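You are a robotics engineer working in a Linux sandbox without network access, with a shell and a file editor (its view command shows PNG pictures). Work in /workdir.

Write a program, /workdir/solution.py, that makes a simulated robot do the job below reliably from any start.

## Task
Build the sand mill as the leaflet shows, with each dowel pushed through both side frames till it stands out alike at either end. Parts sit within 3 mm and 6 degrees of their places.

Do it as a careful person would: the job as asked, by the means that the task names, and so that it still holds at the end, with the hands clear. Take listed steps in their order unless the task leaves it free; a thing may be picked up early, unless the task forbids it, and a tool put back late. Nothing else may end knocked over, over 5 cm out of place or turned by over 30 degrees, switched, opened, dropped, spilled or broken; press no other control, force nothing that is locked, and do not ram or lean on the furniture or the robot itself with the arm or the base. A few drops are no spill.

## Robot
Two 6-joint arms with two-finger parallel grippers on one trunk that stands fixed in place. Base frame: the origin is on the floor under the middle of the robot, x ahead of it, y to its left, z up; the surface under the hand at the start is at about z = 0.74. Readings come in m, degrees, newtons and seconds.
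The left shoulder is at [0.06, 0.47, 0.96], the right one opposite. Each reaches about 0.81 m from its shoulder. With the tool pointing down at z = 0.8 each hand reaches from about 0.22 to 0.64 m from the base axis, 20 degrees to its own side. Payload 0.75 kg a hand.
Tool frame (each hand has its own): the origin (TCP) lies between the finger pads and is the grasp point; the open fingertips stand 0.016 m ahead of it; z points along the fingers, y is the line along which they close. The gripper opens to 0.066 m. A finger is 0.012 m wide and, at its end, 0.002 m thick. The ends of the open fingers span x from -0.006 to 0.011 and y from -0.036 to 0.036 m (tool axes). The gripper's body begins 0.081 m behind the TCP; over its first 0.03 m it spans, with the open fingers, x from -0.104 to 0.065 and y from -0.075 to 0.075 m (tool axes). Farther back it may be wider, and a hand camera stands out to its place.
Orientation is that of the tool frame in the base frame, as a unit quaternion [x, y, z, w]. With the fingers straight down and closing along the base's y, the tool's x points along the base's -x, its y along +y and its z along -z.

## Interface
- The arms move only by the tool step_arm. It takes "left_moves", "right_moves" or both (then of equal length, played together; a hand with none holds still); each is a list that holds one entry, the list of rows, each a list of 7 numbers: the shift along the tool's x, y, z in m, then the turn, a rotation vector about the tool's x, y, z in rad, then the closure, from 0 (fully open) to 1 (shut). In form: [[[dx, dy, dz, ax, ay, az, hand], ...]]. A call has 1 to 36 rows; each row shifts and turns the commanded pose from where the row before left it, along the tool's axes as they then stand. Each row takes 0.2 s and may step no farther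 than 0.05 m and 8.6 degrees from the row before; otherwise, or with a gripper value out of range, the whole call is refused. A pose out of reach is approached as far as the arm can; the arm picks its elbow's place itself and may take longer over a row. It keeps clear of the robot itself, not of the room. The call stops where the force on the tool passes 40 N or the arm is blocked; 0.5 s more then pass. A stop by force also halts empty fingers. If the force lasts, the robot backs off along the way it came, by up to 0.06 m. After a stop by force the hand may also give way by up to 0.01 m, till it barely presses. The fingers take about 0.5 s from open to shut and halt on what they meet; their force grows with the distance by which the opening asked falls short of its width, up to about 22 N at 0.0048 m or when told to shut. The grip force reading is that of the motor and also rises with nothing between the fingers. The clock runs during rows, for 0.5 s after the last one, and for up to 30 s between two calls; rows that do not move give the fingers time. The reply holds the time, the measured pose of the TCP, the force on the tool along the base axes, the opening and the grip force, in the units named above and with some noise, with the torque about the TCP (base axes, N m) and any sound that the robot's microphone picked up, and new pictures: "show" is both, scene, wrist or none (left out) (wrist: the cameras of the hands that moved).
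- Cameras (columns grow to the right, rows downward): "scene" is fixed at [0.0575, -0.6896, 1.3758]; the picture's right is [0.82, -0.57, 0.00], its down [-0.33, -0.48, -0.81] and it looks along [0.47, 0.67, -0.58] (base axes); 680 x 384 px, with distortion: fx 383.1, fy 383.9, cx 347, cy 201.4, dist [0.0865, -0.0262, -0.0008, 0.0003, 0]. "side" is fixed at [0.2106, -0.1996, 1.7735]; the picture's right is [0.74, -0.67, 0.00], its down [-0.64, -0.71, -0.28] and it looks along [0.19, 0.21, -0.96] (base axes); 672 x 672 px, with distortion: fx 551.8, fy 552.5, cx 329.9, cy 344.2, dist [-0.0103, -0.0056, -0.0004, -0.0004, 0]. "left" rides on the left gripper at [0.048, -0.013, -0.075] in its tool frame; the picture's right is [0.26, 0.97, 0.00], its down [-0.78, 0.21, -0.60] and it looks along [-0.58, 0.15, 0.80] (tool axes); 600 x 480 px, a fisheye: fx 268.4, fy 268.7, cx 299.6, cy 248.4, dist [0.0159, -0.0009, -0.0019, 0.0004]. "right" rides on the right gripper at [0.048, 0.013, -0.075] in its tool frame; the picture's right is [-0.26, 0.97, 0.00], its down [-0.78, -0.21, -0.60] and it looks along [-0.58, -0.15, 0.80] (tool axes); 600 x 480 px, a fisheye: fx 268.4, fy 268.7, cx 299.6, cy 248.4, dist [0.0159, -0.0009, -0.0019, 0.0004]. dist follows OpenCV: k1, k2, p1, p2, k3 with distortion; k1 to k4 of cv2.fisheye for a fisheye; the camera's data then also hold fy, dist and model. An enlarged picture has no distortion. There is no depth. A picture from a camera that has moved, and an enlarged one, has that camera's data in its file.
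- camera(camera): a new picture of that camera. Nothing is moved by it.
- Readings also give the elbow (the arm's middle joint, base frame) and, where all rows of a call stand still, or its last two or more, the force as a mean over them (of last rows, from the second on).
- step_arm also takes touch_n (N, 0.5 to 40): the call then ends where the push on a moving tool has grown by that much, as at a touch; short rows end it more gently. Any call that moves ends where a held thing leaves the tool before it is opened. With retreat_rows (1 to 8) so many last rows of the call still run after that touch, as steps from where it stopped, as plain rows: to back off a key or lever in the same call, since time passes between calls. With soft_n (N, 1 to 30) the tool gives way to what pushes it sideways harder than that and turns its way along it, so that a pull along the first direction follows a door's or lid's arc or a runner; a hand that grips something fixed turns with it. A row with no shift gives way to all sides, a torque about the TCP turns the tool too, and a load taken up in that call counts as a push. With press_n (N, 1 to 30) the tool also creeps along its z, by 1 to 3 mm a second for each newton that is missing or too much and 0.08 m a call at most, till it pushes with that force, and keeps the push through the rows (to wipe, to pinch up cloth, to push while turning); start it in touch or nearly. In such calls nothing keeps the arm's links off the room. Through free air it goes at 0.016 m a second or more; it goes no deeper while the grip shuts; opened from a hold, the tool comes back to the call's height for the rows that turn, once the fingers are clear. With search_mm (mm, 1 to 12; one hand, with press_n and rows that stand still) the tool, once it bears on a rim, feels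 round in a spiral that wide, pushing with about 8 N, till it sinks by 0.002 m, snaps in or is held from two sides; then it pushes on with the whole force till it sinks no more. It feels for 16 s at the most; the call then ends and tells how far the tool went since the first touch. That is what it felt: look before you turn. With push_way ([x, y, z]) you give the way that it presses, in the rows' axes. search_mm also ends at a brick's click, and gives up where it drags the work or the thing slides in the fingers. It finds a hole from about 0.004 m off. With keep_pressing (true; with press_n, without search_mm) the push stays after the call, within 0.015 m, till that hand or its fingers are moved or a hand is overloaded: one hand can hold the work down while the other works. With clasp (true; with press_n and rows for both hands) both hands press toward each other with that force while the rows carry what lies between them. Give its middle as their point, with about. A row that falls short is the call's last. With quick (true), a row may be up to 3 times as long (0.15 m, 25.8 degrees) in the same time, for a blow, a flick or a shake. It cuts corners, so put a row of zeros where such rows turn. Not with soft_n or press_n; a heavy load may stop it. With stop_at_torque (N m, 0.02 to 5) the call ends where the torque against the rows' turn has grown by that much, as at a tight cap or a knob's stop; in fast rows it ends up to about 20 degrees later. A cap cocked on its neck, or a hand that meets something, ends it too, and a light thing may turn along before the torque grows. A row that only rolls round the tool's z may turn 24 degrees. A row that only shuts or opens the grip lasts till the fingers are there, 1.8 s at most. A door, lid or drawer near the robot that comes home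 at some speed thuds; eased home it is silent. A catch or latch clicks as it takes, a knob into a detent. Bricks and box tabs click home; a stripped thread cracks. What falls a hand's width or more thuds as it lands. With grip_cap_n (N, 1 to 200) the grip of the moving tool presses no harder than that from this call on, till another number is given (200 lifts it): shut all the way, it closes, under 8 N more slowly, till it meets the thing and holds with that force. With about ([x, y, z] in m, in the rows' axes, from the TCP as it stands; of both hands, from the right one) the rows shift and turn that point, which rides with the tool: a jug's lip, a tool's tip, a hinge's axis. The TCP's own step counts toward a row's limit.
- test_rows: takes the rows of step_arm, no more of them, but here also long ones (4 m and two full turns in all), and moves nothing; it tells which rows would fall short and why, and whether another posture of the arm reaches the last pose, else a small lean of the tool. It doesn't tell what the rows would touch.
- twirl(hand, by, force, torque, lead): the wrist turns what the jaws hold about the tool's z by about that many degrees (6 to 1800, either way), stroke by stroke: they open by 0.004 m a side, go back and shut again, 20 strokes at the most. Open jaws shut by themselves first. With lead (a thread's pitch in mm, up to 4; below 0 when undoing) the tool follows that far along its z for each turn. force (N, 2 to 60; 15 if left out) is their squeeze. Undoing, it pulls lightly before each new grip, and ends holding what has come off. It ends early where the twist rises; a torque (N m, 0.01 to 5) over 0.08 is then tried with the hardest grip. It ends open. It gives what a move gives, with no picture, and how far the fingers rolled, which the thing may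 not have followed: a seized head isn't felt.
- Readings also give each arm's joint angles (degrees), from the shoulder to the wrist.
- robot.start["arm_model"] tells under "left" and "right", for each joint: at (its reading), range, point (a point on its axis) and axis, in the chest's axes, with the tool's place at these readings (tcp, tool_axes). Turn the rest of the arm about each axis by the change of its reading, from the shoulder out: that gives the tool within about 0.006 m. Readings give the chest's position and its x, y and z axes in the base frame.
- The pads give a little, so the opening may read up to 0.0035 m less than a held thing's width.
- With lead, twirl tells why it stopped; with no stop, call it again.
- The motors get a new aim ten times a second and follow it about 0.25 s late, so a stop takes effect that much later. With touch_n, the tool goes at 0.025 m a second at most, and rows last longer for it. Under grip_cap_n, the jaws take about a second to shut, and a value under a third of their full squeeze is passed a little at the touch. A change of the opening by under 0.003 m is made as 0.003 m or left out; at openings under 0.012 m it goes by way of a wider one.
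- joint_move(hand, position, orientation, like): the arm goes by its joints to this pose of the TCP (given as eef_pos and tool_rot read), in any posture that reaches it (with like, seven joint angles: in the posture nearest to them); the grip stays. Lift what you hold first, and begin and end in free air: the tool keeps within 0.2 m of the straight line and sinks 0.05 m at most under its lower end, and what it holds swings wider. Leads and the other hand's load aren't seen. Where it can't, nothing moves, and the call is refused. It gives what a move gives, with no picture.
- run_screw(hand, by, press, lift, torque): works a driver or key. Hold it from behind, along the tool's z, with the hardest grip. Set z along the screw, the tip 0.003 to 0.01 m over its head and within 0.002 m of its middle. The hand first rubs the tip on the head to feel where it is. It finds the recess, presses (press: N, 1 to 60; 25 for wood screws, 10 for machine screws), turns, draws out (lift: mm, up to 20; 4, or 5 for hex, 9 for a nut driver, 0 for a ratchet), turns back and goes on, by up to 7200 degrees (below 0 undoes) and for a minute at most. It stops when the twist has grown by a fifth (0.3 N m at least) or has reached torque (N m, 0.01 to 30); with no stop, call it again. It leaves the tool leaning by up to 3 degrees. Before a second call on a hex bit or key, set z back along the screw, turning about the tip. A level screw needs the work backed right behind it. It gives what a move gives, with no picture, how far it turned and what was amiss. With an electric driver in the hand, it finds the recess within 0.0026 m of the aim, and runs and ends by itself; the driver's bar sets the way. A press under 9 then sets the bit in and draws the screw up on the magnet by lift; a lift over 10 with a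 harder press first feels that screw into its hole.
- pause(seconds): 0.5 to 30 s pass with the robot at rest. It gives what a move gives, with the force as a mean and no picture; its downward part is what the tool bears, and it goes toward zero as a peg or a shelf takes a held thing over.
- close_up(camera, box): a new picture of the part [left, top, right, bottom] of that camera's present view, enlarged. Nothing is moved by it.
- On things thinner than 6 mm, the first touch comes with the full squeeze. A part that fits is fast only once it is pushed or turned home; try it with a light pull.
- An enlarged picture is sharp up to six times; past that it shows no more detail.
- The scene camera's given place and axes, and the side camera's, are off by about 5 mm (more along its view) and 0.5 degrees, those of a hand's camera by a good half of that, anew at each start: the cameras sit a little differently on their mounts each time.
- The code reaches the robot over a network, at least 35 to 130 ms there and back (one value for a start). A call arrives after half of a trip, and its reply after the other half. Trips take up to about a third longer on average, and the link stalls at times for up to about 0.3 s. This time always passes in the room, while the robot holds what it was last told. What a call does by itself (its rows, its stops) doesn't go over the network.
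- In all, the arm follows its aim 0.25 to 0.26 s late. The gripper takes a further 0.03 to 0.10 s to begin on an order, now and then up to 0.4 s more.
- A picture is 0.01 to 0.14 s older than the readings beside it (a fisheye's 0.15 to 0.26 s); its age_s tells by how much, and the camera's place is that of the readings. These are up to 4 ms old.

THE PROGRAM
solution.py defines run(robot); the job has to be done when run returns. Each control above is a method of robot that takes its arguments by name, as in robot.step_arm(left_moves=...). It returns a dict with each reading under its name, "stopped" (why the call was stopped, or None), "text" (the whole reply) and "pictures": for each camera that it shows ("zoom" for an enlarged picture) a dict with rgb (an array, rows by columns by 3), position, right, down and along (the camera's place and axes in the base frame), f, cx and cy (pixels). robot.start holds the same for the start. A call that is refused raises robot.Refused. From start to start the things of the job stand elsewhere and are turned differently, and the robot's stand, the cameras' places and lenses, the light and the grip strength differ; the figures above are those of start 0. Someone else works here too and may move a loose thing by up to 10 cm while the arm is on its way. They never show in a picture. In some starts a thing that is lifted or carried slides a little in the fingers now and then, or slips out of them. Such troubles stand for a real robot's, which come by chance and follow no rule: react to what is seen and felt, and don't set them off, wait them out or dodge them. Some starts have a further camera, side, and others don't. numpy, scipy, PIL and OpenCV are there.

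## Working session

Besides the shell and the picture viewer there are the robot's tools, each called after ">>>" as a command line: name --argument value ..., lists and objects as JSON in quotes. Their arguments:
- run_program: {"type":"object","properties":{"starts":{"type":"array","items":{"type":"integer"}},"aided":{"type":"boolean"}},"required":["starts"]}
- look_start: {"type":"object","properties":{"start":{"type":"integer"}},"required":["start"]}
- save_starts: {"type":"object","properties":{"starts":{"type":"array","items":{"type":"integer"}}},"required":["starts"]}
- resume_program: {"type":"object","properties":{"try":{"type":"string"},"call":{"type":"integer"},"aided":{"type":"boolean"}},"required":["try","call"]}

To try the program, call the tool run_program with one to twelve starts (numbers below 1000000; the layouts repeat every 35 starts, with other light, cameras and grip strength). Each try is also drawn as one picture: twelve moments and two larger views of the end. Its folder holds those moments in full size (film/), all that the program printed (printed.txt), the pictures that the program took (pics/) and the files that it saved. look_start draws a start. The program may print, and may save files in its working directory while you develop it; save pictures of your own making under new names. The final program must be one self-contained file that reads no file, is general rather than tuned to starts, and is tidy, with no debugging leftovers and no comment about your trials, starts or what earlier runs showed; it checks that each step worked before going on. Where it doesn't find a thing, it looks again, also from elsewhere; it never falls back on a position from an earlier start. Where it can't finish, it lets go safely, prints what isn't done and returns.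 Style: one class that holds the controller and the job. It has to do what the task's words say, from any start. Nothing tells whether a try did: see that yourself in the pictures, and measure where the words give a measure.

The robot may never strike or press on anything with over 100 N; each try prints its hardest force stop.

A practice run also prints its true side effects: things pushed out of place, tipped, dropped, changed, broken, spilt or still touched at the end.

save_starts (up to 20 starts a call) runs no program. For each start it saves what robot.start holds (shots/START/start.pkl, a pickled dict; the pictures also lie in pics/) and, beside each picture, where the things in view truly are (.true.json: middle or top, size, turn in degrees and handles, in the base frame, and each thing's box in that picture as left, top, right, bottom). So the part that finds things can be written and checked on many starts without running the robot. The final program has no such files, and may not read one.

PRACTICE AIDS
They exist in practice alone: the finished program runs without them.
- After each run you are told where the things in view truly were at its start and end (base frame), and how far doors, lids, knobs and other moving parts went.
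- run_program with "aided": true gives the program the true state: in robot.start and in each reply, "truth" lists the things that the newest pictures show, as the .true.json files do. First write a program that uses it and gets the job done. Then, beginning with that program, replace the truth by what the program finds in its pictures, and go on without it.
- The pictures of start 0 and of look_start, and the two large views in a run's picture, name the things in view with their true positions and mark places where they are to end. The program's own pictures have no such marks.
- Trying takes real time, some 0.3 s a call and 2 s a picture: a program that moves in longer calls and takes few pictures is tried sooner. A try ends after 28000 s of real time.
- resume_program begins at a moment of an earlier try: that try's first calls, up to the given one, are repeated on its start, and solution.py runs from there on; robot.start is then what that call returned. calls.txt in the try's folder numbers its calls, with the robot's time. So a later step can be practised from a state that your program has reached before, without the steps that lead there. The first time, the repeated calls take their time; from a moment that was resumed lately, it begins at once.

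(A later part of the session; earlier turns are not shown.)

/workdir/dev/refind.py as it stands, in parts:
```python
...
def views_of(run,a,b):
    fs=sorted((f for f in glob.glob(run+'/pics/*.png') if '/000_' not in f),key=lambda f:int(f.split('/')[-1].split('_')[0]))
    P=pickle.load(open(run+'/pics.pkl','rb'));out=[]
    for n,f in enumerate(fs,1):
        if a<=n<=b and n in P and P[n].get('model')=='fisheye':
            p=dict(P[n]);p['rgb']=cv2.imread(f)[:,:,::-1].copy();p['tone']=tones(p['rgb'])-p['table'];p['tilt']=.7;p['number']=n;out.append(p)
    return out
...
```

```bash
cd /workdir && cat src/h_handle.py src/k_run.py
```

```text
    # ------------------------------------------------------------ handling parts

    def travel(self, hand, stops):
        for stop in stops:
            path = between(self.q[hand], stop, 16)
            narrow = self.gaps(hand, path, self.obstacles(hand)).min() < 0.7 * CLEARANCE
            self.follow(hand, path[1:], 0.5 if narrow or self.held(hand) in WHEELS else 1)

    def go(self, hand, goal, make_way=True):
        """Moves an arm through free air to a posture. The other arm steps aside if it has to."""
        if np.allclose(goal, self.q[hand], atol=0.7 * DEG):
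            return
        if not np.isfinite(goal).all():
            raise Setback(f"the {hand} arm is too short")
        taken = make_way and self.gaps(hand, goal, boxes_of(self.other_arm(hand))) < 15 * MM
        stops = None if taken else self.route(hand, goal, 1 if make_way else 3)
        if stops is None and make_way:
            self.step_aside(OTHER[hand], hand_shapes(hand, self.tool(hand, goal), FULL_OPENING))
            stops = self.route(hand, goal)
        if stops is None:
            self.shunned[hand].append(goal)
            raise Setback(f"the {hand} arm finds no way")
        self.travel(hand, stops)

    def step_aside(self, hand, keep_clear=()):
        """Takes an arm out of the other's way. A load stays over the table, on the arm's own side."""
        if hand in self.firm or self.held(hand) in self.fitted:
            return
        if not self.held(hand):
            return self.go(hand, PARKED[hand], False)
        places = self.dice.uniform((0.25, 0.15, 0.82), (0.55, 0.55, 1.05), (600, 3)) * [1, SIDE[hand], 1]
        q = self.joints(hand, pose(places, spin(2, self.dice.normal(0, 0.6, 600)) @ self.place(hand)[:3, :3]))
        q = q[np.isfinite(strain(q))]
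        gap = self.gaps(hand, q, self.obstacles(hand, more=keep_clear))
        cost = strain(q) + self.load_risk(hand, q) + 0.5 * np.abs(q - self.q[hand]).max(1) - 50 * gap
        cost -= 8 * SIDE[hand] * self.tool(hand, q)[:, 1, 3]
        self.go(hand, q[cost.argmin()], False)

    def clear_for(self, hand, tools, opening):
        """Has the other arm step aside if it is near these poses of the tool."""
        other = OTHER[hand]
        if self.gaps(hand, self.joints(hand, tools), boxes_of(self.arm_shapes(other)), opening).min() < 1.5 * CLEARANCE:
            self.step_aside(other, [shape for tool in tools for shape in hand_shapes(hand, tool, FULL_OPENING)])

    def watch(self, hand, focus, names, keep_clear=()):
        """Brings a hand to where it sees these parts well. False if it finds no such place."""
        if self.closure[hand] and not self.held(hand):
            self.set_opening(hand, FULL_OPENING)
        for k, q in enumerate(self.viewpoints(hand, focus, names, keep_clear)[:5]):
            stops = [] if np.allclose(q, self.q[hand], atol=0.7 * DEG) else self.route(hand, q, 1 + k // 2)
            if stops is not None:
                self.travel(hand, stops)
                return True
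        return False

    def grip(self, hand, name, hold, grasp, askew=np.eye(4)):
        """Goes to a part, looking at it on the way in, and shuts the fingers on it."""
        width = HOLDS[self.kind[name]]["width"][hold]
        opening = min(width + SLACK, FULL_OPENING)
        back = self.joints(hand, self.place(name) @ grasp @ shift(z=-60))
        wide = self.gaps(hand, back, self.obstacles(hand), FULL_OPENING) > 8 * MM
        self.set_opening(hand, FULL_OPENING if wide else opening)
        self.go(hand, back, self.parent[name] not in HANDS)
        if not self.look(hand, name, close=True)[0]:
            raise Setback(f"the {name} isn't where it was", name)
        self.set_opening(hand, opening)
        self.line(hand, self.place(name) @ grasp @ shift(z=-20), 0.5)
        if self.look(hand, name)[0] is False:
            raise Setback(f"the {name} isn't where it was", name)
        self.trim(hand, self.place(name) @ grasp, 1.5)
        self.set_opening(hand, 0, 4)
        if not width - 5 < self.opening[hand] < width + 7:
            raise Setback(f"the fingers missed the {name}", name)
        self.attach(name, hand)
        self.hold[hand], self.gripped[hand] = hold, self.opening[hand]
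        square = grasp @ inv(askew)
        self.local[name] = exp(log(self.local[name] @ square) * [1, 0, 1, 0, 1, 0]) @ inv(square)
        self.loosen(name, spread(1, 1.5))
        if name in self.dowels and grasp[1, 3] > 0:
            self.turn_round(name)

    def check_hold(self, hand, mm=1.0, degrees=1.5):
        """Measures anew how the part lies in the fingers."""
        name = self.held(hand)
        self.loosen(name, self.slip(name, mm, degrees))
        if self.look(hand, name)[0] is False:
            raise Setback(f"the {name} has slipped", name)

    def pick(self, hand, name, hold, grasp, askew):
        self.clear_for(hand, self.place(name) @ grasp @ shift(z=[0, -60]), FULL_OPENING)
        self.grip(hand, name, hold, grasp, askew)
        height = self.place(name)[2, 3] + LIFT
        for _ in range(2):
            if self.place(name)[2, 3] < height - 7 * MM:
                self.line(hand, pose((height - self.place(name)[2, 3]) * Z) @ self.place(hand), 0.2, False)
                self.check_hold(hand, 2, 3)

    def draw_back(self, hand, length):
        """Draws the tool straight back by so many millimetres, or as far as the arm can."""
        tools = self.place(hand) @ shift(z=-np.linspace(0, length, 12))
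        q = self.joints(hand, tools)
        reach = np.cumprod(np.abs(np.diff(q, axis=0)).max(1) < 15 * DEG).sum()
        self.line(hand, tools[reach], 0.4)

    def let_go(self, hand, parent, back=50, steady=None):
        """Opens the fingers and draws them back. Loose between them, a part is first steadied at that pose."""
        name, width = self.held(hand), self.opening[hand] + 1
        tool = None if steady is None else self.bring(hand, steady)
        self.attach(name, parent)
        if steady is not None:
            self.set_opening(hand, width + 3.5)
            self.trim(hand, pose(2 * MM * Z) @ tool, 1.0, 0.1)
            self.local[name] = inv(self.place(parent)) @ steady
        self.set_opening(hand, width + SLACK, 3)
        self.draw_back(hand, back)
        self.loosen(name, spread(0.7, 1))

    def hand_over(self, giver, value):
        """Passes a part to the other hand, in the air over the table."""
        name, taker = self.held(giver), OTHER[giver]
        kind, boxes = self.kind[name], self.obstacles(but=[name])
        cost = self.passes(kind, giver, inv(self.local[name]), self.opening[giver] + 1, value[taker])
        best = np.argsort(cost, None)[:min(24, np.isfinite(cost).sum())]
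        turns, takes = np.unravel_index(best, cost.shape)
        grasps = symmetries(kind, 15)[turns] @ HOLDS[kind]["tool"][takes]
        places = pose(self.dice.uniform((0.26, -0.25, 0.8), (0.55, 0.25, 1.1), (12000, 3)),
                      Rotation.random(12000, self.dice).as_matrix())
        giving = self.joints(giver, places @ inv(self.local[name]) @ shift(z=[[0], [-50]]))
        ease = strain(giving).mean(0) + 0.3 * np.nan_to_num(np.abs(giving[0] - self.q[giver]).max(1))
        some = np.argsort(ease)[:min(2000, np.isfinite(ease).sum())]
        places, giving = places[some], giving[:, some]
        taking = self.joints(taker, places[:, None] @ grasps @ shift(z=[[[0]], [[-60]]]))
        total = (ease[some] + 0.8 * self.load_risk(giver, giving[0]))[:, None] + strain(taking).mean(0) + cost.ravel()[best]
        total += 0.2 * np.nan_to_num(np.abs(taking[0] - PARKED[taker]).max(-1))
        total += np.where(np.abs(taking[0] - taking[1]).max(-1) < 30 * DEG, 0, np.inf)
        order = np.argsort(total, None)[:min(3000, np.isfinite(total).sum())]
        for first in range(0, len(order), 100):
            k, g = np.unravel_index(order[first:first + 100], total.shape)
            gap = np.minimum(self.gaps(giver, giving[:, k], boxes), self.gaps(taker, taking[:, k, g], boxes, FULL_OPENING))
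            clear = np.flatnonzero(gap.min(0) > 1.3 * CLEARANCE)
            if len(clear):
                k, g = k[clear[0]], g[clear[0]]
                break
        else:
            raise Setback(f"the {name} can't be passed on")
        self.clear_for(giver, self.tool(giver, giving[:, k]), None)
        self.go(giver, giving[0, k])
        self.check_hold(giver)
        self.grip(taker, name, takes[g], grasps[g])
        self.set_opening(giver, self.opening[giver] + SLACK + 1, 3)
        self.draw_back(giver, 50)
        self.check_hold(taker, 2, 4)

    def fetch(self, name, value, direct=False):
        """Gets a part into a hand in one of the holds that are worth most; unless it has to be direct, if need be
        by way of a handier place on the table. Gives the hand."""
        kind, free = self.kind[name], [hand for hand in HANDS if self.held(hand) in (None, name)]
        ahead = self.with_passes(kind, value, 2 * (len(free) - 1))
        if self.parent[name] not in HANDS:
            cost, hand, *grasp = self.best_grasp(name, ahead, free)
            if np.isinf(cost) and len(free) < 2:
                self.empty_hands()
                return self.fetch(name, value, direct)
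            if np.isinf(cost) and not direct and np.isfinite([*value.values()]).any():
                self.put_aside(name, min(HANDS, key=lambda h: value[h].min()))
                return self.fetch(name, value, True)
            if np.isinf(cost):
                raise Setback(f"the {name} is out of reach", name)
            self.pick(hand, name, *grasp)
        for rounds in (1, 0) if len(free) == 2 else ():
            hand = self.parent[name]
            if self.hold[hand] is None or value[hand][self.hold[hand]] > ahead[hand][self.hold[hand]]:
                ahead = self.with_passes(kind, value, rounds)
                self.hand_over(hand, ahead)
        return self.parent[name]

    def move(self, name, spots, costs=0):
        """Sets a part down on the table, at the handiest of these poses."""
        hand = self.fetch(name, self.worth(name, spots, LIFT * Z, extra=costs), True)
        goals = spots[:, None] @ symmetries(self.kind[name])
        cost = self.efforts(hand, self.bring(hand, goals), self.opening[hand] + 1, np.reshape(costs, (-1, 1)),
                            self.obstacles(but=[name]), LIFT * Z)
        if np.isinf(cost.min()):
            self.hold[hand] = None
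            raise Setback(f"there is no room to set the {name} down")
        goal = goals[np.unravel_index(cost.argmin(), cost.shape)]
        tools = self.bring(hand, shift(z=[0, 35]) @ goal)
        self.clear_for(hand, tools, None)
        self.go(hand, self.joints(hand, tools[1]))
        self.check_hold(hand)
        self.line(hand, self.bring(hand, shift(z=7) @ goal), 0.3)
        self.line(hand, self.bring(hand, shift(z=-1) @ goal), 0.1, False)
        self.let_go(hand, None)
        self.ground(name, 12)
        self.loosen(name, self.jolt(name) / 4)
        if self.look(hand, name, close=True)[0] is False:
            raise Setback(f"the {name} didn't stay where it was put", name)

    def put_aside(self, name, taker=None):
        """Sets a part down in a free place that the work doesn't need; for a taker, where that hand can pick it up."""
        kind = self.kind[name]
        rest, turn, _ = RESTING[kind][kind in ("frame", "deck", "dowel")]
        x, y, turns = np.meshgrid(np.arange(240, 640, 25), np.arange(-500, 501, 25), np.arange(0, 2 * turn + 1, 30)[:-1 if turn else 1])
        # The fingertips stand out below the deck, so it is let go a little above the table.
        spots = shift(x.ravel(), y.ravel(), TABLE_TOP / MM + 5 * (kind == "deck")) @ about(2, turns.ravel()) @ rest
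        points = apply(spots, SHAPES[kind]["points"])
        gap = box_gaps(points, boxes_of(self.things([name]) + self.reserved)).min(1)
        costs = 3 * np.maximum(1 - gap / 0.07, 0) ** 2 + 2 * norm(spots[:, :2, 3] - self.place(name)[:2, 3])
        costs[(gap < 0.02) | ~within(self.table, points, 0.04).all(1)] = np.inf
        tools = spots[:, None] @ symmetries(kind, 30) @ HOLDS[kind]["tool"][0]
        ease = {hand: (strain(self.joints(hand, tools)) + 2 * tools[..., 2, 2] + 2).min(1) for hand in HANDS}
        nearer = min(HANDS, key=lambda hand: norm(self.place(name)[:3, 3] - self.shoulder[hand]))
        costs += (ease[taker] if taker else np.minimum(*ease.values())) + 0.5 * ease[nearer].clip(max=4)
        some = np.argsort(costs)[:min(600, np.isfinite(costs).sum()):6]
        if taker:
            costs[some] += self.efforts(taker, tools[some], HOLDS[kind]["width"][0], 0, self.obstacles(but=[name]), LIFT * Z).min(1)
        self.move(name, spots[some], costs[some])

    def lay_down(self, hand):
        """Lets go of a load just above a free part of the table, whichever way it lies in the fingers."""
        name, count = self.held(hand), 3000
        tools = pointing(*self.dice.uniform((-180, 0, -180), (180, 90, 180), (count, 3)).T)
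        points = apply(tools @ self.local[name], SHAPES[self.kind[name]]["points"])
        places = np.c_[self.dice.uniform((0.25, -0.5), (0.6, 0.5), (count, 2)), TABLE_TOP + 6 * MM - points[..., 2].min(1)]
        tools = pose(places) @ tools
        q = self.joints(hand, shift(z=[[0], [40]]) @ tools)
        some = np.flatnonzero(np.isfinite(strain(q)).all(0))
        gap = box_gaps(points[some] + places[some, None], boxes_of(self.things([name]) + self.reserved)).min(1)
        cost = strain(q[0, some]) + self.load_risk(hand, q[0, some]) + 20 * places[some, 2] - 60 * gap
        cost[self.gaps(hand, q[0, some], self.obstacles(hand, [name]), self.opening[hand] + SLACK) < 8 * MM] += 100
        self.go(hand, q[1, some[cost.argmin()]])
        self.line(hand, tools[some[cost.argmin()]], 0.2, False)
        self.let_go(hand, None)

    def assemble(self):
        """Does the steps of the leaflet that are still to do."""
        if self.missing(*HOLDS):
            self.survey()
        if not (self.fitted or self.dowels and np.allclose(self.site, self.place("base"), atol=0.03)):
            self.empty_hands(but="base")
            self.place_base()
            back = inv(self.place("base"))
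            self.frames = sorted(NAMES["frame"], key=lambda name: self.place(name)[0, 3])
            self.dowels = sorted(NAMES["dowel"], key=lambda name: norm((back @ self.place(name))[:3, 3]))
            self.first_side = np.sign((back @ self.place(self.frames[0]))[1, 3])

        def on(part, x=0, y=0, z=0):
            return lambda: self.place(part) @ shift(x, y, z)

        steps = [(self.seat, "tray", on("base", z=-12), 12, ["base"], "base"),
                 (self.seat, self.frames[0], on("base", y=25 * self.first_side), 11, ["base"], "base"),
                 (self.seat, self.frames[1], on("base", y=-25 * self.first_side), 11, ["base"], "base"),
                 (self.axle, self.dowels[0], "low axle", "yellow"),
                 (self.axle, self.dowels[1], "high axle", "red"),
                 (self.seat, "deck", lambda: self.across_frames(0, 140), 27, self.frames, "base"),
                 (self.pin, self.dowels[2], "low pin"),
                 (self.pin, self.dowels[3], "high pin"),
                 (self.seat, "hopper", on("deck", -14, 0, -6), 12, ["deck"], "deck"),
                 (self.seat, "sieve", on("hopper", z=37), 7, ["deck", "hopper"], "hopper")]
        for step, name, *details in steps:
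            if name not in self.fitted:
                step(name, *details)
        self.check_seat("hopper", "sieve")

    # ------------------------------------------------------------ setbacks

    def withdraw(self, hand):
        """Takes a hand out of a narrow place, the way that it came."""
        name = self.held(hand)
        if name in self.fitted and name in self.dowels and self.depth(name, 1) < 2:
            wheel = dict(zip(self.dowels, WHEELS)).get(name)
            if wheel not in self.fitted or self.parent[wheel] in HANDS and self.depth(name, 0) < 22:
                self.pull_out(hand)
        if name in self.fitted:
            return self.let_go(hand, "base", 30 if name in self.dowels else 110)
        if name is None:
            if self.closure[hand] == 1:
                self.set_opening(hand, self.opening[hand] + SLACK, 3)
            way = -self.place(hand)[:3, 2]
        elif name in self.dowels and self.gaps(hand, self.q[hand], boxes_of([(SITE, self.place("base"))])) < -0.04:
            way = -self.place(name)[:3, 1]
        else:
            way = Z
        tools = pose(np.arange(0, 0.121, 0.01)[:, None] * way) @ self.place(hand)
        q = self.joints(hand, tools)
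        reach = np.isfinite(q).all(1).cumprod().sum()
        gaps = self.gaps(hand, q[:reach], self.obstacles(hand)).clip(max=0.015)
        if gaps.argmax():
            self.line(hand, tools[gaps.argmax()], 0.15, False)

    def empty_hands(self, but=None):
        """Sets down what the hands hold: properly if that can be done, else just as it is."""
        for hand in HANDS:
            name = self.held(hand)
            try:
                if name not in (None, but):
                    self.put_aside(name, self.holder if name in WHEELS else None)
            except Setback:
                if self.dropped(hand) or self.parent[name] not in HANDS:
                    raise
                self.lay_down(self.parent[name])
                self.find(name)

    def dropped(self, hand):
        """Whether the part that a hand should hold is gone."""
        return bool(self.held(hand)) and self.opening[hand] < min(self.gripped[hand] / 3, 2)

    def recover(self, suspects, again):
        """After a setback: frees the hands, and finds out where everything is."""
        self.adrift, self.firm = {*HANDS}, {}
        self.take(self.robot.pause(seconds=1.0))
        self.lost.update(name for name in suspects if name in self.kind and self.parent[name] not in HANDS)
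        for hand in filter(self.dropped, HANDS):
            name = self.held(hand)
            self.attach(name, "base" if name in self.fitted else None)
            self.loosen(name, self.jolt(name))
            if name not in self.fitted:
                self.local[name][2, 3] = TABLE_TOP
                self.lost.add(name)
        for hand in sorted(HANDS, key=lambda hand: self.held(hand) not in self.dowels):
            self.withdraw(hand)
        for hand in HANDS:
            name = self.held(hand)
            if name in suspects:
                self.loosen(name, self.jolt(name))
                if not self.held(OTHER[hand]) and self.watch(OTHER[hand], self.place(name)[:3, 3], [name]):
                    self.look(OTHER[hand], name)
                again |= self.look(hand, name)[0] is False
        if self.fitted:
            self.jostled(2, 2)
        off, dowel = self.worst_dowel()
        if off > 23:
            self.loosen(dowel, spread(3, 6))
            self.thread(dowel)
        self.find_lost()
        if again or off > 3 or abs(self.worst_lean()) > 2:
            self.empty_hands()
        if not self.missing(*HOLDS) and not any(map(self.held, HANDS)):
            self.review()
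            self.settle()

    def find_lost(self):
        while self.lost:
            name = min(self.lost)
            self.find(name)
            self.lost.discard(name)

    def build(self):
        """Builds the mill, and takes the work up again after setbacks. True if it is done."""
        setbacks = []
        while sum(done == len(self.fitted) for done, _ in setbacks) < 8 and len(setbacks) < 25:
            try:
                if setbacks:
                    self.recover(setbacks[-1][1][1:], setbacks.count(setbacks[-1]) > 1)
                self.assemble()
                return True
            except Failure as error:
                print("Giving up:", error)
                break
            except Exception as error:
                setbacks.append((len(self.fitted), error.args if isinstance(error, Setback) else (repr(error),)))
                print("Setback:", setbacks[-1][1][0])
                say('SETBACK',error.args,[f.name for f in traceback.extract_tb(error.__traceback__)][1:],'' if isinstance(error,Setback) else 'BUG '+traceback.format_exc())
        return False

    def finish(self):
        """Sets down what the hands still hold, and takes them out of the way. What fails is tried once more."""
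        self.firm = {}
        for step in (*(partial(self.withdraw, hand) for hand in HANDS), self.empty_hands,
                     *(partial(self.step_aside, hand) for hand in HANDS)):
            for _ in range(2):
                try:
                    step()
                    break
                except Exception as error:
                    print("While clearing away:", error)

    def run(self):
        done = self.build()
        self.finish()
        if done:
            print("The sand mill is built.")
        else:
            parts = [name for kind in HOLDS for name in NAMES.get(kind, [kind]) if name not in ("base", *self.fitted)]
            print("Not done:", "fitting the " + ", ".join(parts) if parts else "the last check of the mill")


def run(robot):
    SandMill(robot).run()
```

```bash
cd /workdir && cat src/f_sight.py src/d_holds.py; cat dev/x_drop.py
```

```text
    # ------------------------------------------------------------ looking

    def arm_shapes(self, hand):
        """The fingers, the palm and the links of an arm, each with its pose."""
        stand = self.place(hand + " stand")
        turns, elbow = chain(self.q[hand] + self.offsets[hand])[:2]
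        return hand_shapes(hand, self.place(hand), self.opening[hand]) + [
            (LINK, stand @ pose(elbow, turns[2])), (LINK, stand @ pose(turn=turns[1]))]

    def screens(self, hand, camera, but=()):
        """All that may hide something from a hand's camera at that pose."""
        back, own = inv(camera), self.local[hand + " camera"]
        bodies = [(FINGERS[s]["solids"], inv(own) @ shift(y=s * self.opening[hand] / 2), 2 * MM) for s in (1, -1)]
        bodies += [(form["solids"], back @ T, 2 * MM) for form, T in self.arm_shapes(OTHER[hand])]
        return bodies + [(SHAPES[kind]["solids"], back @ self.place(name), 0.3 * MM)
                         for name, kind in self.kind.items() if name not in but]

    def develop(self, hand, picture):
        tone = tones(picture["rgb"])
        if hand not in self.table_tone:
            self.table_tone[hand] = table_tone(picture, tone, self.place(hand + " camera"))
        exposure = np.float32([0, 0, 0 if picture.get("model") == "fisheye" else 0.2])
        return dict(picture, hand=hand, tone=tone - self.table_tone[hand] + exposure)

    def slip(self, name, mm, degrees):
        """The spread of a held part's motion between the pads, in its own axes."""
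        change = adjoint(inv(self.local[name]) @ shift(3.5, 0, 11))
        return change @ spread(mm * np.array([1, 0.2, 1]), degrees * np.array([0.5, 1, 0.5])) @ change.T

    def jolt(self, name):
        """The spread of a part's pose after a slip or a knock."""
        if self.parent[name] in HANDS:
            return spread((0.4, 5, 0.4), 0.5) if name in self.fitted and name in self.dowels else self.slip(name, 7, 10)
        if name in self.frames and name in self.fitted:
            return 9 * np.outer(LEANING, LEANING)
        if self.parent[name] is not None:
            return spread(2, 2)
        roll = np.r_[np.cross(Y, self.place(name)[2, :3]) * 0.028, Y] * 15 * DEG * (self.kind[name] in WHEELS)
        return self.upright(self.place(name), (6, 6, 0.3), (0.2, 0.2, 5)) + np.outer(roll, roll)

    def give(self, name):
        """The spread by which a held dowel may lift and tip the frames that it leads through, and the deck with them."""
        if name not in (*self.frames, "deck") or not {*map(self.held, HANDS)} & {*self.dowels} & {*self.fitted}:
            return np.zeros((6, 6))
        change = adjoint(inv(self.place(name)) @ self.place("base"))
        return change @ spread((0.1, 0, 1.5), (0, 0.6, 0)) @ change.T

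    def match(self, picture, name):
        """Measures a part in a picture just taken. True if it is there, False if not, None if out of sight."""
        camera, form = picture["hand"] + " camera", SHAPES[self.kind[name]]
        guess, doubt = inv(self.place(camera)) @ self.place(name), self.doubt(name, camera) + MODEL_ERROR + self.give(name)
        screens = self.screens(picture["hand"], self.place(camera), but=[name])
        # From across the mill, so little shows of a dowel being pushed in that another could be taken for its end.
        jolt = self.jolt(name) * (self.parent[name] != OTHER[picture["hand"]] or name not in {*self.dowels} & {*self.fitted})
        found = self.last_fit = refit(picture, form, guess, doubt, jolt, screens)
        if found is None:
            return None
        if found["share"] < (0.3 if np.trace(doubt[:3, :3]) < (8 * MM) ** 2 else 0.55):
            return False
        if found["surprise"] > 25:
            if name in self.fitted or found["share"] < 0.7 or found["weakest"] < 0.35 or found["count"] < 100:
                return False
            self.loosen(name, spread(3, 3))
        if found["jolted"]:
            self.loosen(name, jolt)
        self.absorb(name, camera, found)
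        return True

    def absorb(self, name, camera, found):
        """Takes a fit into the filter, blurred by what the models may be off; a large step is taken in two."""
        sight, change = np.r_[inv(found["pose"])[:3, 3] - found["middle"], 0, 0, 0], adjoint(pose(found["middle"]))
        error = change @ (spread(0.1, 0.1) + 0.003 ** 2 * np.outer(sight, sight)) @ change.T + self.give(name)
        blur = np.linalg.inv(np.eye(6) + found["matrix"] @ error)
        for weight in (0.03, 1):
            step = log(inv(self.place(name)) @ self.place(camera) @ found["pose"])
            if weight == 1 or norm(step[3:]) > 1.5 * DEG:
                self.learn(self.rates(name, camera), weight * blur @ found["matrix"],
                           weight * blur @ (found["vector"] + found["matrix"] @ step))

    def look(self, hand, *names, close=False, at=None):
        """Measures parts with a hand's camera, and tells for each what match does.
        Then it looks closer at each of them, or at all around one point."""
        for arm in HANDS:
            self.loosen(arm, spread(0.1, 0.03))
        whole = self.develop(hand, self.robot.camera(camera=hand)["pictures"][hand])
        seen = [self.match(whole, name) for name in names]
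        found = [name for name, there in zip(names, seen) if there]
        for name in found if close else ():
            self.look_closer(hand, apply(self.place(name), SHAPES[self.kind[name]]["points"]), [name])
        if at is not None and found:
            self.look_closer(hand, at + 0.03 * np.vstack([np.eye(3), -np.eye(3)]), found)
        return seen

    def look_closer(self, hand, points, names):
        """Measures parts in an enlarged picture of these points, unless they are large enough as they are."""
        lens, points = self.lens[hand], apply(inv(self.place(hand + " camera")), points)
        pixels = project(lens, points[in_view(lens, points)])
        if len(pixels) < 4 or np.ptp(pixels, axis=0).max() > 260:
            return
        half = max(np.ptp(pixels, axis=0).max() / 2 + 12, 60)
        middle = np.clip((pixels.min(0) + pixels.max(0)) / 2, half, np.array(lens["rgb"].shape[1::-1]) - half - 1)
        box = [int(v) for v in (*(middle - half), *(middle + half))]
        picture = self.develop(hand, self.robot.close_up(camera=hand, box=box)["pictures"]["zoom"])
        for name in names:
            self.match(picture, name)

    def insight(self, hand, tool, name):
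        """How much a picture from that pose of the tool would tell about a part."""
        camera = tool @ self.local[hand + " camera"]
        seen = marks(self.lens[hand], SHAPES[self.kind[name]], inv(camera) @ self.place(name),
                     self.screens(hand, camera, but=[name]), 200)
        if seen is None:
            return 0.0
        matrix = seen["rate"].T @ seen["rate"] / max(1, len(seen["rate"]) / 40)
        return 0.5 * np.linalg.slogdet(np.eye(6) + spread(1, 1) @ np.linalg.solve(np.eye(6) + matrix @ MODEL_ERROR, matrix))[1]

    def viewpoints(self, hand, focus, names, keep_clear=()):
        """Postures from which a hand's camera shows these parts well, the best first; with no parts, new ones from afar."""
        ranges = ((-180, 10, -180, 180), (180, 85, 180, 280)) if names else ((-180, 0, -180, 280), (180, 50, 180, 400))
        azimuth, tilt, roll, distance = self.dice.uniform(*ranges, (1500, 4)).T
        eye = self.local[hand + " camera"][:3, 3] / MM
        tools = pose(focus) @ pointing(azimuth, tilt, roll) @ shift(0.15 * distance - eye[0], -eye[1], -distance - eye[2])
        if names:
            tools[0] = self.place(hand)
        q = self.joints(hand, tools)
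        cost = strain(q) + 0.3 * np.abs(np.abs(q - self.q[hand]).max(1) - (0 if names else 1.2))
        some = np.argsort(cost)[:min(300, np.isfinite(cost).sum())]
        if len(some):
            some = some[self.gaps(hand, q[some], self.obstacles(hand, more=keep_clear)) > CLEARANCE][:40]
        gain = [sum(self.insight(hand, tools[k], name) for name in names) for k in some]
        return q[some[np.argsort(cost[some] - gain)]]


# ---------------------------------------------------------------- ways to hold the parts

SLACK = 14


def pinches(points, closing, way, width, bite, tilts, cost=0.0, rolls=(0, 180)):
    """Holds that close along an axis on one of these points. The fingers come along the given way, or
    tilted about that axis, and their tips reach past the point by the bite."""
    axes = pose(turn=np.column_stack([np.cross(closing, way), closing, way]))
    pad = np.array([3.5, 0, 16 - bite])
    return [(shift(*point) @ axes @ about(1, tilt) @ about(2, roll) @ shift(*-pad), width, pad * MM, cost)
            for point in points for tilt in tilts for roll in rolls]


def hold_set(kind, holds, axis=None, flip=None):
    """Keeps the holds in which the hand is clear of the part. A round part has an axis; flip is an axis
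    about which half a turn leaves the part as it was."""
    own = boxes_of([(SHAPES[kind], np.eye(4))])
    kept = []
    for hold in holds:
        balls = hand_balls("left", min(hold[1] + SLACK, FULL_OPENING))
        if (box_gaps(apply(hold[0], balls[:, :3]), own) - balls[:, 3]).min() > 1.5 * MM:
            kept.append(hold)
    return dict(zip(("tool", "width", "pad", "cost"), map(np.array, zip(*kept))), axis=axis, flip=flip)


def symmetries(kind, step=10):
    holds = HOLDS[kind]
    turns = np.eye(4)[None] if holds["axis"] is None else about(holds["axis"], np.arange(0, 360, step))
    return turns if holds["flip"] is None else np.concatenate([turns, turns @ about(holds["flip"], 180)])


def wheel_holds(kind):
    return hold_set(kind, pinches([(0, 0, 22)], Y, -Z, 38, 6, [0], rolls=[0])
                    + pinches([(0, -16, 0)], X, Y, 56, 8, (0, 20, 40), 1), axis=1, flip=2)


def cup_holds(kind, height, bite):
    return hold_set(kind, pinches([(0, 0, height)], X, -Z, 54, bite, range(0, 181, 15)), axis=2)


# The dowel's first hold is the one that it is pushed in with: at its very end, the camera facing its tip.
HOLDS = {
    "base": hold_set("base", pinches([(0, 37.8, -5)], Y, -Z, 36.4, 4, range(-45, 46, 15))
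                     + pinches([(-25, 37.8, -5), (25, 37.8, -5)], Y, -Z, 36.4, 4, range(-45, 46, 15), 1.5)
                     + pinches([(78.3, 0, -5)], X, -Z, 47.4, 4, range(-45, 46, 15), 1.5), flip=2),
    "tray": hold_set("tray", pinches([(0, 0, 21.5)], Y, -Z, 38, 4.5, range(-60, 61, 15))
                     + pinches([(-32, 0, 21), (32, 0, 21)], Y, -Z, 38, 5, range(-60, 61, 30), 1)
                     + pinches([(52.7, 0, 23)], X, -Z, 2.6, 5, range(-45, 46, 15), 2)
                     + pinches([(-32, 0, 8), (32, 0, 8)], Y, Z, 38, 5, (-30, 0, 30), 1)
                     + pinches([(-32, 16, 13.5), (32, 16, 13.5)], Z, -Y, 27, 5, (-30, 0, 30), 1), flip=2),
    "frame": hold_set("frame", pinches([(-10, 0, 90)], Y, -Z, 6, 8, range(-30, 46, 15))
                      + pinches([(-42, 0, 92), (10, 0, 52)], Y, -Z, 6, 8, range(-30, 46, 15), 1)
                      + pinches([(-74, 0, 120), (74, 0, 120), (-74, 0, 60), (74, 0, 60)], Y, -Z, 6, 8, range(-90, 91, 45), 2)
                      + [hold for way in (Y, -Y) for hold in pinches([(5, 0, 51.5)], Z, way, 31, 1.5, (-20, 0, 20), 5)
                         + pinches([(74, 0, 90)], X, way, 32, 1.5, (-20, 0, 20), 6)]),
    "deck": hold_set("deck", pinches([(0, 0, 3)], Y, -Z, 54, 6, range(-45, 46, 15))
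                     + pinches([(-25, 0, 3), (25, 0, 3)], Y, -Z, 54, 6, range(-45, 46, 15), 1)
                     + pinches([(-14, 22, 3), (-14, -22, 3)], Y, -Z, 10.5, 4, range(-45, 46, 15), 2)
                     + [hold for way in (Z, -Z) for hold in
                        pinches([(-28, 0, 3), (0, 0, 3), (28, 0, 3)], Y, way, 54, 1.5, (0,), 4)]),
    "dowel": hold_set("dowel", pinches([(0, -40.5, 0)], X, -Z, 10, 6.5, [57], rolls=[0])
                      + pinches([(0, 12, 0)], X, -Z, 10, 5, range(-30, 31, 15), 0.3)
                      + pinches([(0, 40, 0)], X, -Z, 10, 5, range(-30, 31, 15), 0.6)
                      + pinches([(0, 25, 0)], X, -Z, 10, 3, range(-30, 31, 15), 1), axis=1, flip=2),
    "yellow": wheel_holds("yellow"), "red": wheel_holds("red"),
    "hopper": cup_holds("hopper", 36, 6), "sieve": cup_holds("sieve", 14, 4)}
# The poses of the tool whose shut fingertips touch the middle of a dowel's end.
FINGERTIPS = shift(y=-48) @ pose(turn=HOLDS["dowel"]["tool"][0, :3, :3]) @ about(1, [0, -20, -10, 10]) @ shift(-8, 0, -16)
# Above the deck, there is room to grip a dowel till it is so many millimetres short of its place.
SHORT = 5
PUSHING = shift(y=-SHORT) @ HOLDS["dowel"]["tool"][0]
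# A dowel is twisted to and fro by so many degrees as it is pushed; by less where there is no room.
SWINGS = (12, 9, 6)
# Through a wheel a dowel is led downhill by so many degrees, on its way in and on its way out.
SLOPE_IN, SLOPE_OUT = 0.7, -1.2
# A wheel waits for its dowel so many millimetres off the middle, its hub close behind the nearer frame.
HUB_REACH = 1.5
# How a frame moves as it leans by one degree in its slots.
LEANING = adjoint(shift(z=-6)) @ np.r_[0, 0, 0, X * DEG]


def straddles(xs, middle, height, opening):
    """Braces from above with open fingers: the tool's pose on the base, for a push along its y; the opening; a cost."""
    return [(shift(x, middle, height) @ about(1, tilt) @ about(0, 180) @ about(2, roll) @ shift(-3.5, 0, -16), opening, 0)
            for x in xs for tilt in range(-30, 31, 15) for roll in (0, 180)]


def props():
    """Braces with shut fingertips against the posts of the far frame."""
    tools = pointing(*np.array(np.meshgrid((-130, -110, -90, -70, -50), (60, 80), (0, 90, 180, 270))).reshape(3, -1))
    foremost = apply(tools, block(-5.5, 5.5, -2, 2, 0, 0))[..., 1].min(1)
    return [(shift(x, 28 - y, 116) @ tool @ shift(-3.5, 0, -16), 0, 2) for x in (-74, 74) for tool, y in zip(tools, foremost)]


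# Bare frames are held by two tabs, each with one finger; once the deck joins them, one touch holds both.
BRACES = {decked: [np.array(column) for column in zip(*braces)] for decked, braces in (
    (False, straddles((-74, 74), 6, 157, 45.6)), (True, straddles((-35, 0, 35), -5.3, 139, FULL_OPENING) + props()))}
exec(open('/workdir/dev/x_all.py').read())
LIMIT=3600
import zlib
DICE=np.random.default_rng(start_number())
TODO={n for n in('base','tray','frame 1','frame 2','yellow','red','deck','hopper','sieve','dowel 1','dowel 2','dowel 3','dowel 4') if DICE.random()<{'base':.2,'dowe':.4}.get(n[:4],.55)}
_send2=SandMill.send
def send2(self,aims,**k):
    (hand,poses),=list(aims.items())[:1];name=self.held(hand);stack=[f.name for f in traceback.extract_stack()]
    if len(aims)==1 and name in TODO and name not in self.fitted and 'travel' in stack and len(poses)>=7:
        mid=apply(self.place(hand+' stand')@poses@self.local[name],SHAPES[self.kind[name]]['points'].mean(0))
        pts=np.vstack([apply(T,f['points']) for f,T in self.things([name]) if f is not SHAPES['leaflet']])
        near=norm(mid[:,None,:2]-pts[:,:2]).min(1)<.03;w=np.where(near,1,.15)[2:-2]
        if DICE.random()<.7*w.mean():
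            row=2+DICE.choice(len(w),p=w/w.sum());TODO.discard(name)
            say('INJECT drop',name,hand,np.round(mid[row]/MM),'near' if near[row] else 'free',[s for s in stack if s in('seat','axle','pin','hand_over','move','take_up','step_aside')])
            step=self.robot.r.step_arm;wide=float(np.clip(1-(self.opening[hand]+9)/FULL_OPENING,0,1))
            def cut_short(**moves):
                moves={h:[np.array(v[0])[:row+2]] for h,v in moves.items()};moves[hand+'_moves'][0][max(row-1,0):,6]=wide
                step(**{h:[v[0].tolist()] for h,v in moves.items()})
                out=step(**{hand+'_moves':[[[0,0,0,0,0,0,1.0]]*4]})
                return dict(out,stopped='stopped: the held thing left the tool')
            real=self.robot.r
            class Proxy:
                def __getattr__(s,k): return cut_short if k=='step_arm' else getattr(real,k)
            self.robot.r=Proxy()
            try: return _send2(self,aims,**k)
            finally:
                self.robot.r=real
                if 'truth' in self.robot.start:
                    t=real.camera(camera='scene').get('truth') or [];word={'yellow':'wheel','red':'wheel'}.get(name,name.split()[0])
                    say('LANDED',*[(x['centre'],x.get('tilt')) for x in t if word in x['name'] and norm(np.subtract(x['centre'][:2],mid[row,:2]))<.25 and 'rack' not in x['name']])
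    return _send2(self,aims,**k)
SandMill.send=send2
```

```bash
cd /workdir && sed -i "s#if '/000_' not in f),key#if '/000_' not in f and not f.endswith('_scene.png')),key#" dev/refind.py && grep -n "INJECT\|LANDED\|find \|FOUND dowel\|propped\|SETBACK\|survey" runs/074_start1029/log.txt | cut -c1-190 | sed -n 1,80p; cat dev/lib.py; sed -n 1,140p src/c_vision.py
```

```text
1:[0 0s] survey
193:[21 32s] FOUND dowel 1 [ 322.5 -169.4  755.3    0.3   -0.3  -92. ] 6.8
201:[21 32s] FOUND dowel 2 [ 321.  -212.9  755.5    0.6   -0.5  -93.1] 7.0
209:[21 32s] FOUND dowel 3 [ 319.8 -255.8  755.7    0.4   -0.5  -92.6] 6.7
217:[21 32s] FOUND dowel 4 [ 318.  -299.3  755.4    0.1   -0.2  -92.7] 5.5
258:[21 32s] SAVED 21_survey
457:[169 257s] INJECT drop frame 1 left [573. 375. 887.] near ['seat']
459:[170 261s] LANDED ([0.631, 0.335, 0.836], 0) ([0.478, 0.385, 0.763], 90)
461:[170 261s] SETBACK ('the arm stopped: the held thing left the tool',) ['assemble', 'g', 'g', 'seat', 'g', 'go', 'travel', 'follow', 'send2', 'send', 'send'] 
465:[173 264s] find frame 1
712:[326 505s] INJECT drop dowel 1 left [ 363. -214.  902.] near ['axle', 'take_up', 'hand_over']
714:[327 510s] LANDED ([0.332, -0.263, 0.764], 4) ([0.324, -0.209, 0.755], 11) ([0.322, -0.253, 0.755], 8) ([0.321, -0.297, 0.755], 8) ([0.323, -0.23, 0.748], 0)
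716:[327 510s] SETBACK ('the arm stopped: the held thing left the tool',) ['assemble', 'g', 'g', 'axle', 'g', 'take_up', 'g', 'fetch', 'g', 'hand_over', 'g', 'go', 'travel', 'follow', 'send2
720:[330 514s] find dowel 1
781:[345 544s]    propped dowel -12.8 [ 358.2 -244.1  772.9  104.2    4.6   19.2] [0.32, 0.86, 0.18, 0.06, 0.29, 0.06]
782:[345 544s]    propped dowel -12.5 [ 362.4 -242.6  776.9  -66.6  -64.1   50.5] [0.35, 0.74, 0.27, 0.06, 0.33, 0.06]
783:[345 544s]    propped dowel -11.5 [ 355.3 -245.6  770.2  108.7  -27.8  -17.4] [0.3, 0.84, 0.19, 0.09, 0.42, 0.04]
784:[345 544s]    propped dowel -5.9 [ 350.9 -249.2  764.3  -79.1  -25.4   -3.3] [0.87, 0.41, 0.15, 0.09, 0.75, 0.09]
785:[345 544s]    propped dowel -12.2 [ 357.4 -244.   769.3   22.7   90.9  127.2] [0.32, 0.86, 0.23, 0.07, 0.28, 0.06]
786:[345 544s]    propped dowel -8.8 [ 357.1 -244.9  759.2  -43.3 -128.6  100.6] [0.7, 0.35, 0.2, 0.09, 0.7, 0.05]
787:[345 544s]    propped dowel -7.2 [ 354.4 -246.8  758.5  -39.2 -126.3  103. ] [0.8, 0.32, 0.18, 0.05, 0.79, 0.05]
788:[345 544s]    propped dowel -5.8 [ 358.3 -244.2  752.6  -81.    16.1  -26.9] [0.83, 0.35, 0.21, 0.06, 0.81, 0.04]
789:[345 544s]    propped dowel -9.0 [ 357.1 -244.9  758.9  -73.9   12.   -31.9] [0.7, 0.35, 0.19, 0.09, 0.7, 0.05]
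790:[345 544s]    propped dowel -12.5 [ 353.  -249.9  782.4   82.7   38.9   78.7] [0.31, 0.87, 0.27, 0.05, 0.23, 0.07]
791:[345 544s]    propped dowel -5.9 [ 351.9 -248.5  767.1  -75.9  -73.8   41.8] [0.84, 0.41, 0.2, 0.08, 0.76, 0.08]
792:[345 544s]    propped dowel -6.9 [ 358.4 -244.1  759.5   24.8 -119.  -127.1] [0.84, 0.35, 0.2, 0.04, 0.8, 0.04]
793:[345 544s] survey_anew dowel
794:[345 544s] survey
841:[363 584s] FOUND dowel 1 [ 318.2 -211.5  754.6    0.7   -0.8  -93.1] 6.2
849:[363 584s] FOUND dowel 2 [ 316.2 -254.3  756.1   -0.9   -1.3  -93.4] 3.8
857:[363 584s] FOUND dowel 3 [ 314.1 -298.   755.7    0.    -0.7  -92.8] 5.5
963:[396 664s] SAVED 396_survey
import sys,glob,pickle,time
sys.path.insert(0,'/workdir/dev');sys.path.insert(0,'/workdir')
open('/workdir/tmp/all.py','w').write(''.join(open(_f).read() for _f in sorted(glob.glob('/workdir/src/*.py'))))
exec(compile(open('/workdir/tmp/all.py').read(),'/workdir/tmp/all.py','exec'))
np.set_printoptions(precision=4,suppress=True,linewidth=200)
from mont import mont
def cam_T(p): return pose(p['position'],Rotation.from_matrix(np.array([p['right'],p['down'],p['along']]).T).as_matrix())
def mmdeg(T): return np.round(log(T)/np.r_[[MM]*3,[DEG]*3],2)
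def draw(pic,items,scale=2,crop=True):
    im=cv2.resize(pic['rgb'][:,:,::-1],None,fx=scale,fy=scale,interpolation=cv2.INTER_CUBIC);al=[]
    for sh,T,hide in items:
        m=marks(pic,sh,T,hide,10000)
        if m is None: continue
        for u,n in zip(m['pixel'],m['normal']):
            c=(u+.5)*scale-.5;t=np.array([-n[1],n[0]])*2
            cv2.line(im,tuple(((c-t)*16).astype(int)),tuple(((c+t)*16).astype(int)),(255,0,255) if scale>2 else (0,255,0),1 if scale>2 else 2,cv2.LINE_AA,4);al.append(c)
    if crop and al:
        a=np.maximum(np.min(al,0)-30,0).astype(int);b=(np.max(al,0)+30).astype(int);im=im[a[1]:b[1],a[0]:b[0]]
    return im
exec(open('/workdir/dev/truth.py').read())
from tools_layout import things as layout_things
class FakeRobot:
    def __init__(s,start): s.start=start
def set_q(m,q,opening):
    for h in HANDS:
        block=m.block[h];keep=np.exp(-np.abs(q[h]-m.q[h]).sum()/0.8)
        m.cover[block]*=keep;m.cover[:,block]*=keep
        m.loosen(h,(1-keep**2)*spread(.35,.1)+spread(.05,.015));m.local[h]=exp(keep*log(m.local[h]))
        m.local[h+' arm']=forward(q[h]+m.offsets[h]);m.q[h]=q[h];m.opening[h]=opening[h]
def fake(s):
    m=SandMill(FakeRobot(pickle.load(open(f'/workdir/shots/{s}/start.pkl','rb'))));n={}
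    for kind,T in true_parts(layout_things(s)):
        n[kind]=n.get(kind,0)+1
        m.add(kind+(f' {n[kind]}' if kind in('frame','dowel','red') else ''),None,T,spread(.5,.5),kind)
    return m
def state(run,tag):
    from mont import rundir
    d=rundir(run);f=sorted(glob.glob(f'{d}/state_{tag}*.pkl'))[0];D=pickle.load(open(f,'rb'))[0]
    m=SandMill.__new__(SandMill);m.shunned={h:[] for h in HANDS};m.surveyed=True;m.__dict__.update(D);m.fitted=dict.fromkeys(D['fitted'])
    st=pickle.load(open('/workdir/shots/0/start.pkl','rb'));m.lens={h:st['pictures'][h] for h in HANDS};return m
if 'say' not in dir():
    def say(*a): print(*a)


# ---------------------------------------------------------------- pictures

# Each material's colour beside the table's, as log(red / green), log(blue / green) and log(brightness);
# then the direction in which its saturation varies, and the deviations along it, across it and in brightness.
COLOURS = np.float32([
    [0.00, 0.00, -0.05, 0, 0.03, 0.03, 0.25],
    [-0.62, -0.13, -0.27, 0, 0.16, 0.04, 0.22],
    [0.25, -0.38, -0.15, -58, 0.10, 0.04, 0.33],
    [0.29, -0.30, -0.95, -52, 0.16, 0.07, 0.38],
    [-0.18, 0.43, -0.53, -50, 0.12, 0.06, 0.22],
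    [0.29, -1.25, -0.35, -86, 0.55, 0.05, 0.32],
    [1.08, -0.07, -0.80, 0, 0.42, 0.06, 0.36],
    [0.66, -0.72, -0.50, -68, 0.45, 0.09, 0.45],
    [-0.62, -0.62, -0.80, 45, 0.36, 0.10, 0.50],
    [0.12, -0.14, -0.05, -50, 0.05, 0.03, 0.30],
    [0.34, -0.49, -0.28, -60, 0.09, 0.04, 0.38],
    [0.30, -0.38, -0.80, -55, 0.15, 0.05, 0.60]])
WHITENING = np.float32(spin(2, -COLOURS[:, 3] * DEG) / COLOURS[:, 4:, None])


def tones(rgb):
    """The three colour measures of each pixel."""
    level = np.log(cv2.GaussianBlur(rgb.astype(np.float32), (0, 0), 0.6) + 10)
    return cv2.transform(level, np.float32([[1, -1, 0], [0, -1, 1], [0.3, 0.5, 0.2]]))


def likeness(tone, material):
    """From 0 to 1: how well these colours suit the material (one for all, or one each)."""
    off = tone - COLOURS[material, :3]
    off = np.einsum("ijk,ik->ij", WHITENING[material], off) if np.ndim(material) else off @ WHITENING[material].T
    return 1 / (1 + np.einsum("...i,...i", off, off) / 8) ** 2


def project(picture, points):
    """Pixels of points that are given in the camera's axes."""
    x, y, z = np.moveaxis(points, -1, 0)
    k = picture.get("dist")
    if picture.get("model") == "fisheye":
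        side = np.maximum(np.hypot(x, y), 1e-9)
        angle = np.arctan2(side, z)
        scale = angle * np.polyval([*k[::-1], 1], angle ** 2) / side
        x, y = x * scale, y * scale
    else:
        x, y = x / np.maximum(z, 1e-3), y / np.maximum(z, 1e-3)
        if k is not None:
            r2 = np.minimum(x * x + y * y, 2)
            scale = np.polyval([k[4], k[1], k[0], 1], r2)
            x, y = (x * scale + 2 * k[2] * x * y + k[3] * (r2 + 2 * x * x),
                    y * scale + 2 * k[3] * x * y + k[2] * (r2 + 2 * y * y))
    return np.stack([x * picture["f"] + picture["cx"], y * picture.get("fy", picture["f"]) + picture["cy"]], -1)


def rays(picture, pixels):
    """Unit directions, in the camera's axes, through these pixels."""
    flat = (np.asarray(pixels, float) - [picture["cx"], picture["cy"]]) / [picture["f"], picture.get("fy", picture["f"])]
    k = picture.get("dist")
    if picture.get("model") == "fisheye":
        angle = seen = np.linalg.norm(flat, axis=-1, keepdims=True)
        for _ in range(3):
            angle = seen / np.polyval([*k[::-1], 1], angle ** 2)
        return np.concatenate([unit(flat) * np.sin(angle), np.cos(angle)], -1)
    true = flat
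    for _ in range(0 if k is None else 4):
        true = flat / np.polyval([k[4], k[1], k[0], 1], (true ** 2).sum(-1, keepdims=True))
    return unit(np.concatenate([true, np.ones_like(true[..., :1])], -1))


def in_view(picture, points, border=4):
    pixels = project(picture, points)
    size = np.array(picture["rgb"].shape[1::-1])
    ahead = points[..., 2] > 0.49 * norm(points)
    return ahead & (pixels >= border).all(-1) & (pixels < size - border).all(-1)


def hidden(points, bodies):
    """Which points (camera's axes) lie behind one of the bodies: (solids, pose, margin)."""
    behind = np.zeros(len(points), bool)
    ways = unit(points)
    for solids, T, margin in bodies:
        eye = -T[:3, 3] @ T[:3, :3]
        for body in solids:
            middle = apply(T, body["middle"])
            along = ways @ middle
            near = np.flatnonzero((middle @ middle - along ** 2 < (body["radius"] + max(margin, 0)) ** 2) & ~behind)
            if not len(near):
                continue
            normals = body["planes"][:, :3]
            rate = points[near] @ T[:3, :3] @ normals.T
            cross = (margin - body["planes"][:, 3] - normals @ eye) / np.where(rate == 0, 1e-12, rate)
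            enter = np.where(rate < 0, cross, 0).max(1)
            leave = np.where(rate >= 0, cross, 1).min(1)
            behind[near] = enter < np.minimum(leave, 1)
    return behind


def refracted(edges, eye, pane):
    """Where a wheel's edges seem to be, for an eye that looks through one of its clear discs."""
    inner, thick, radius = pane
    edges = edges[(np.abs(edges[:, 1]) < inner + thick / 4) | (edges[:, 1] * (eye[1] - edges[:, 1]) > 0)]
    side, sight = np.sign(eye[1]), unit(eye - edges[:, :3])
    cosine, depth = np.maximum(side * sight[:, 1], 1e-6), inner - side * edges[:, 1]
    crossing = edges[:, :3] + sight * (depth / cosine)[:, None]
    through = (norm(crossing[:, ::2]) < radius) & (depth > -thick / 4) & (abs(eye[1]) > inner)
    edges[:, 1] += through * side * thick * (1 - cosine / np.sqrt(1.25 + cosine ** 2))
    return edges


def apparent_edges(form, eye):
    """A part's edge samples for an eye (in the part's axes), with the outlines of its turned faces."""
    if "pane" in form:
        return refracted(form["edges"], eye, form["pane"])
    stand = form["stand"][:3, :3]
    eye = eye @ stand / MM
    rows = [form["edges"]]
    for r0, z0, r1, z1, material in form["cones"]:
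        slope = (r1 - r0) / (z1 - z0)
        cosine = (r0 + slope * (eye[2] - z0)) / max(np.hypot(eye[0], eye[1]), 1e-6)
        for s in (1, -1) if abs(cosine) < 0.98 else ():
            out, across = spin(2, np.arctan2(eye[1], eye[0]) + s * np.arccos(cosine))[:, :2].T
            normal = unit(out - slope * Z)
            front, back = (stand @ (normal - 0.2 * s * across), 6 * r0 * MM, material), (
                stand @ (normal + 0.2 * s * across), 0, material)
            line = straight_edge(stand @ (r0 * out + z0 * Z), stand @ (r1 * out + z1 * Z), front, back, 2)
            line[:, :3] *= MM
            rows.append(line)
    return np.vstack(rows)


def marks(picture, form, T, bodies, most=500):
    """The edge samples that a part at pose T (camera's axes) shows in a picture."""
    eye = -T[:3, 3] @ T[:3, :3]
    edges = apparent_edges(form, eye)
    sight = eye - edges[:, :3]
    faces = edges[:, 6:].reshape(-1, 2, 5)
    across = unit(np.cross(edges[:, 3:6], sight))
    facing = np.einsum("ijk,ik->ij", faces[..., :3], sight) > 0
    inward = unit(np.einsum("ijk,ijk->ij", faces[..., :3], faces[:, ::-1, :3])[..., None] * faces[..., :3]
                  - faces[:, ::-1, :3])
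```

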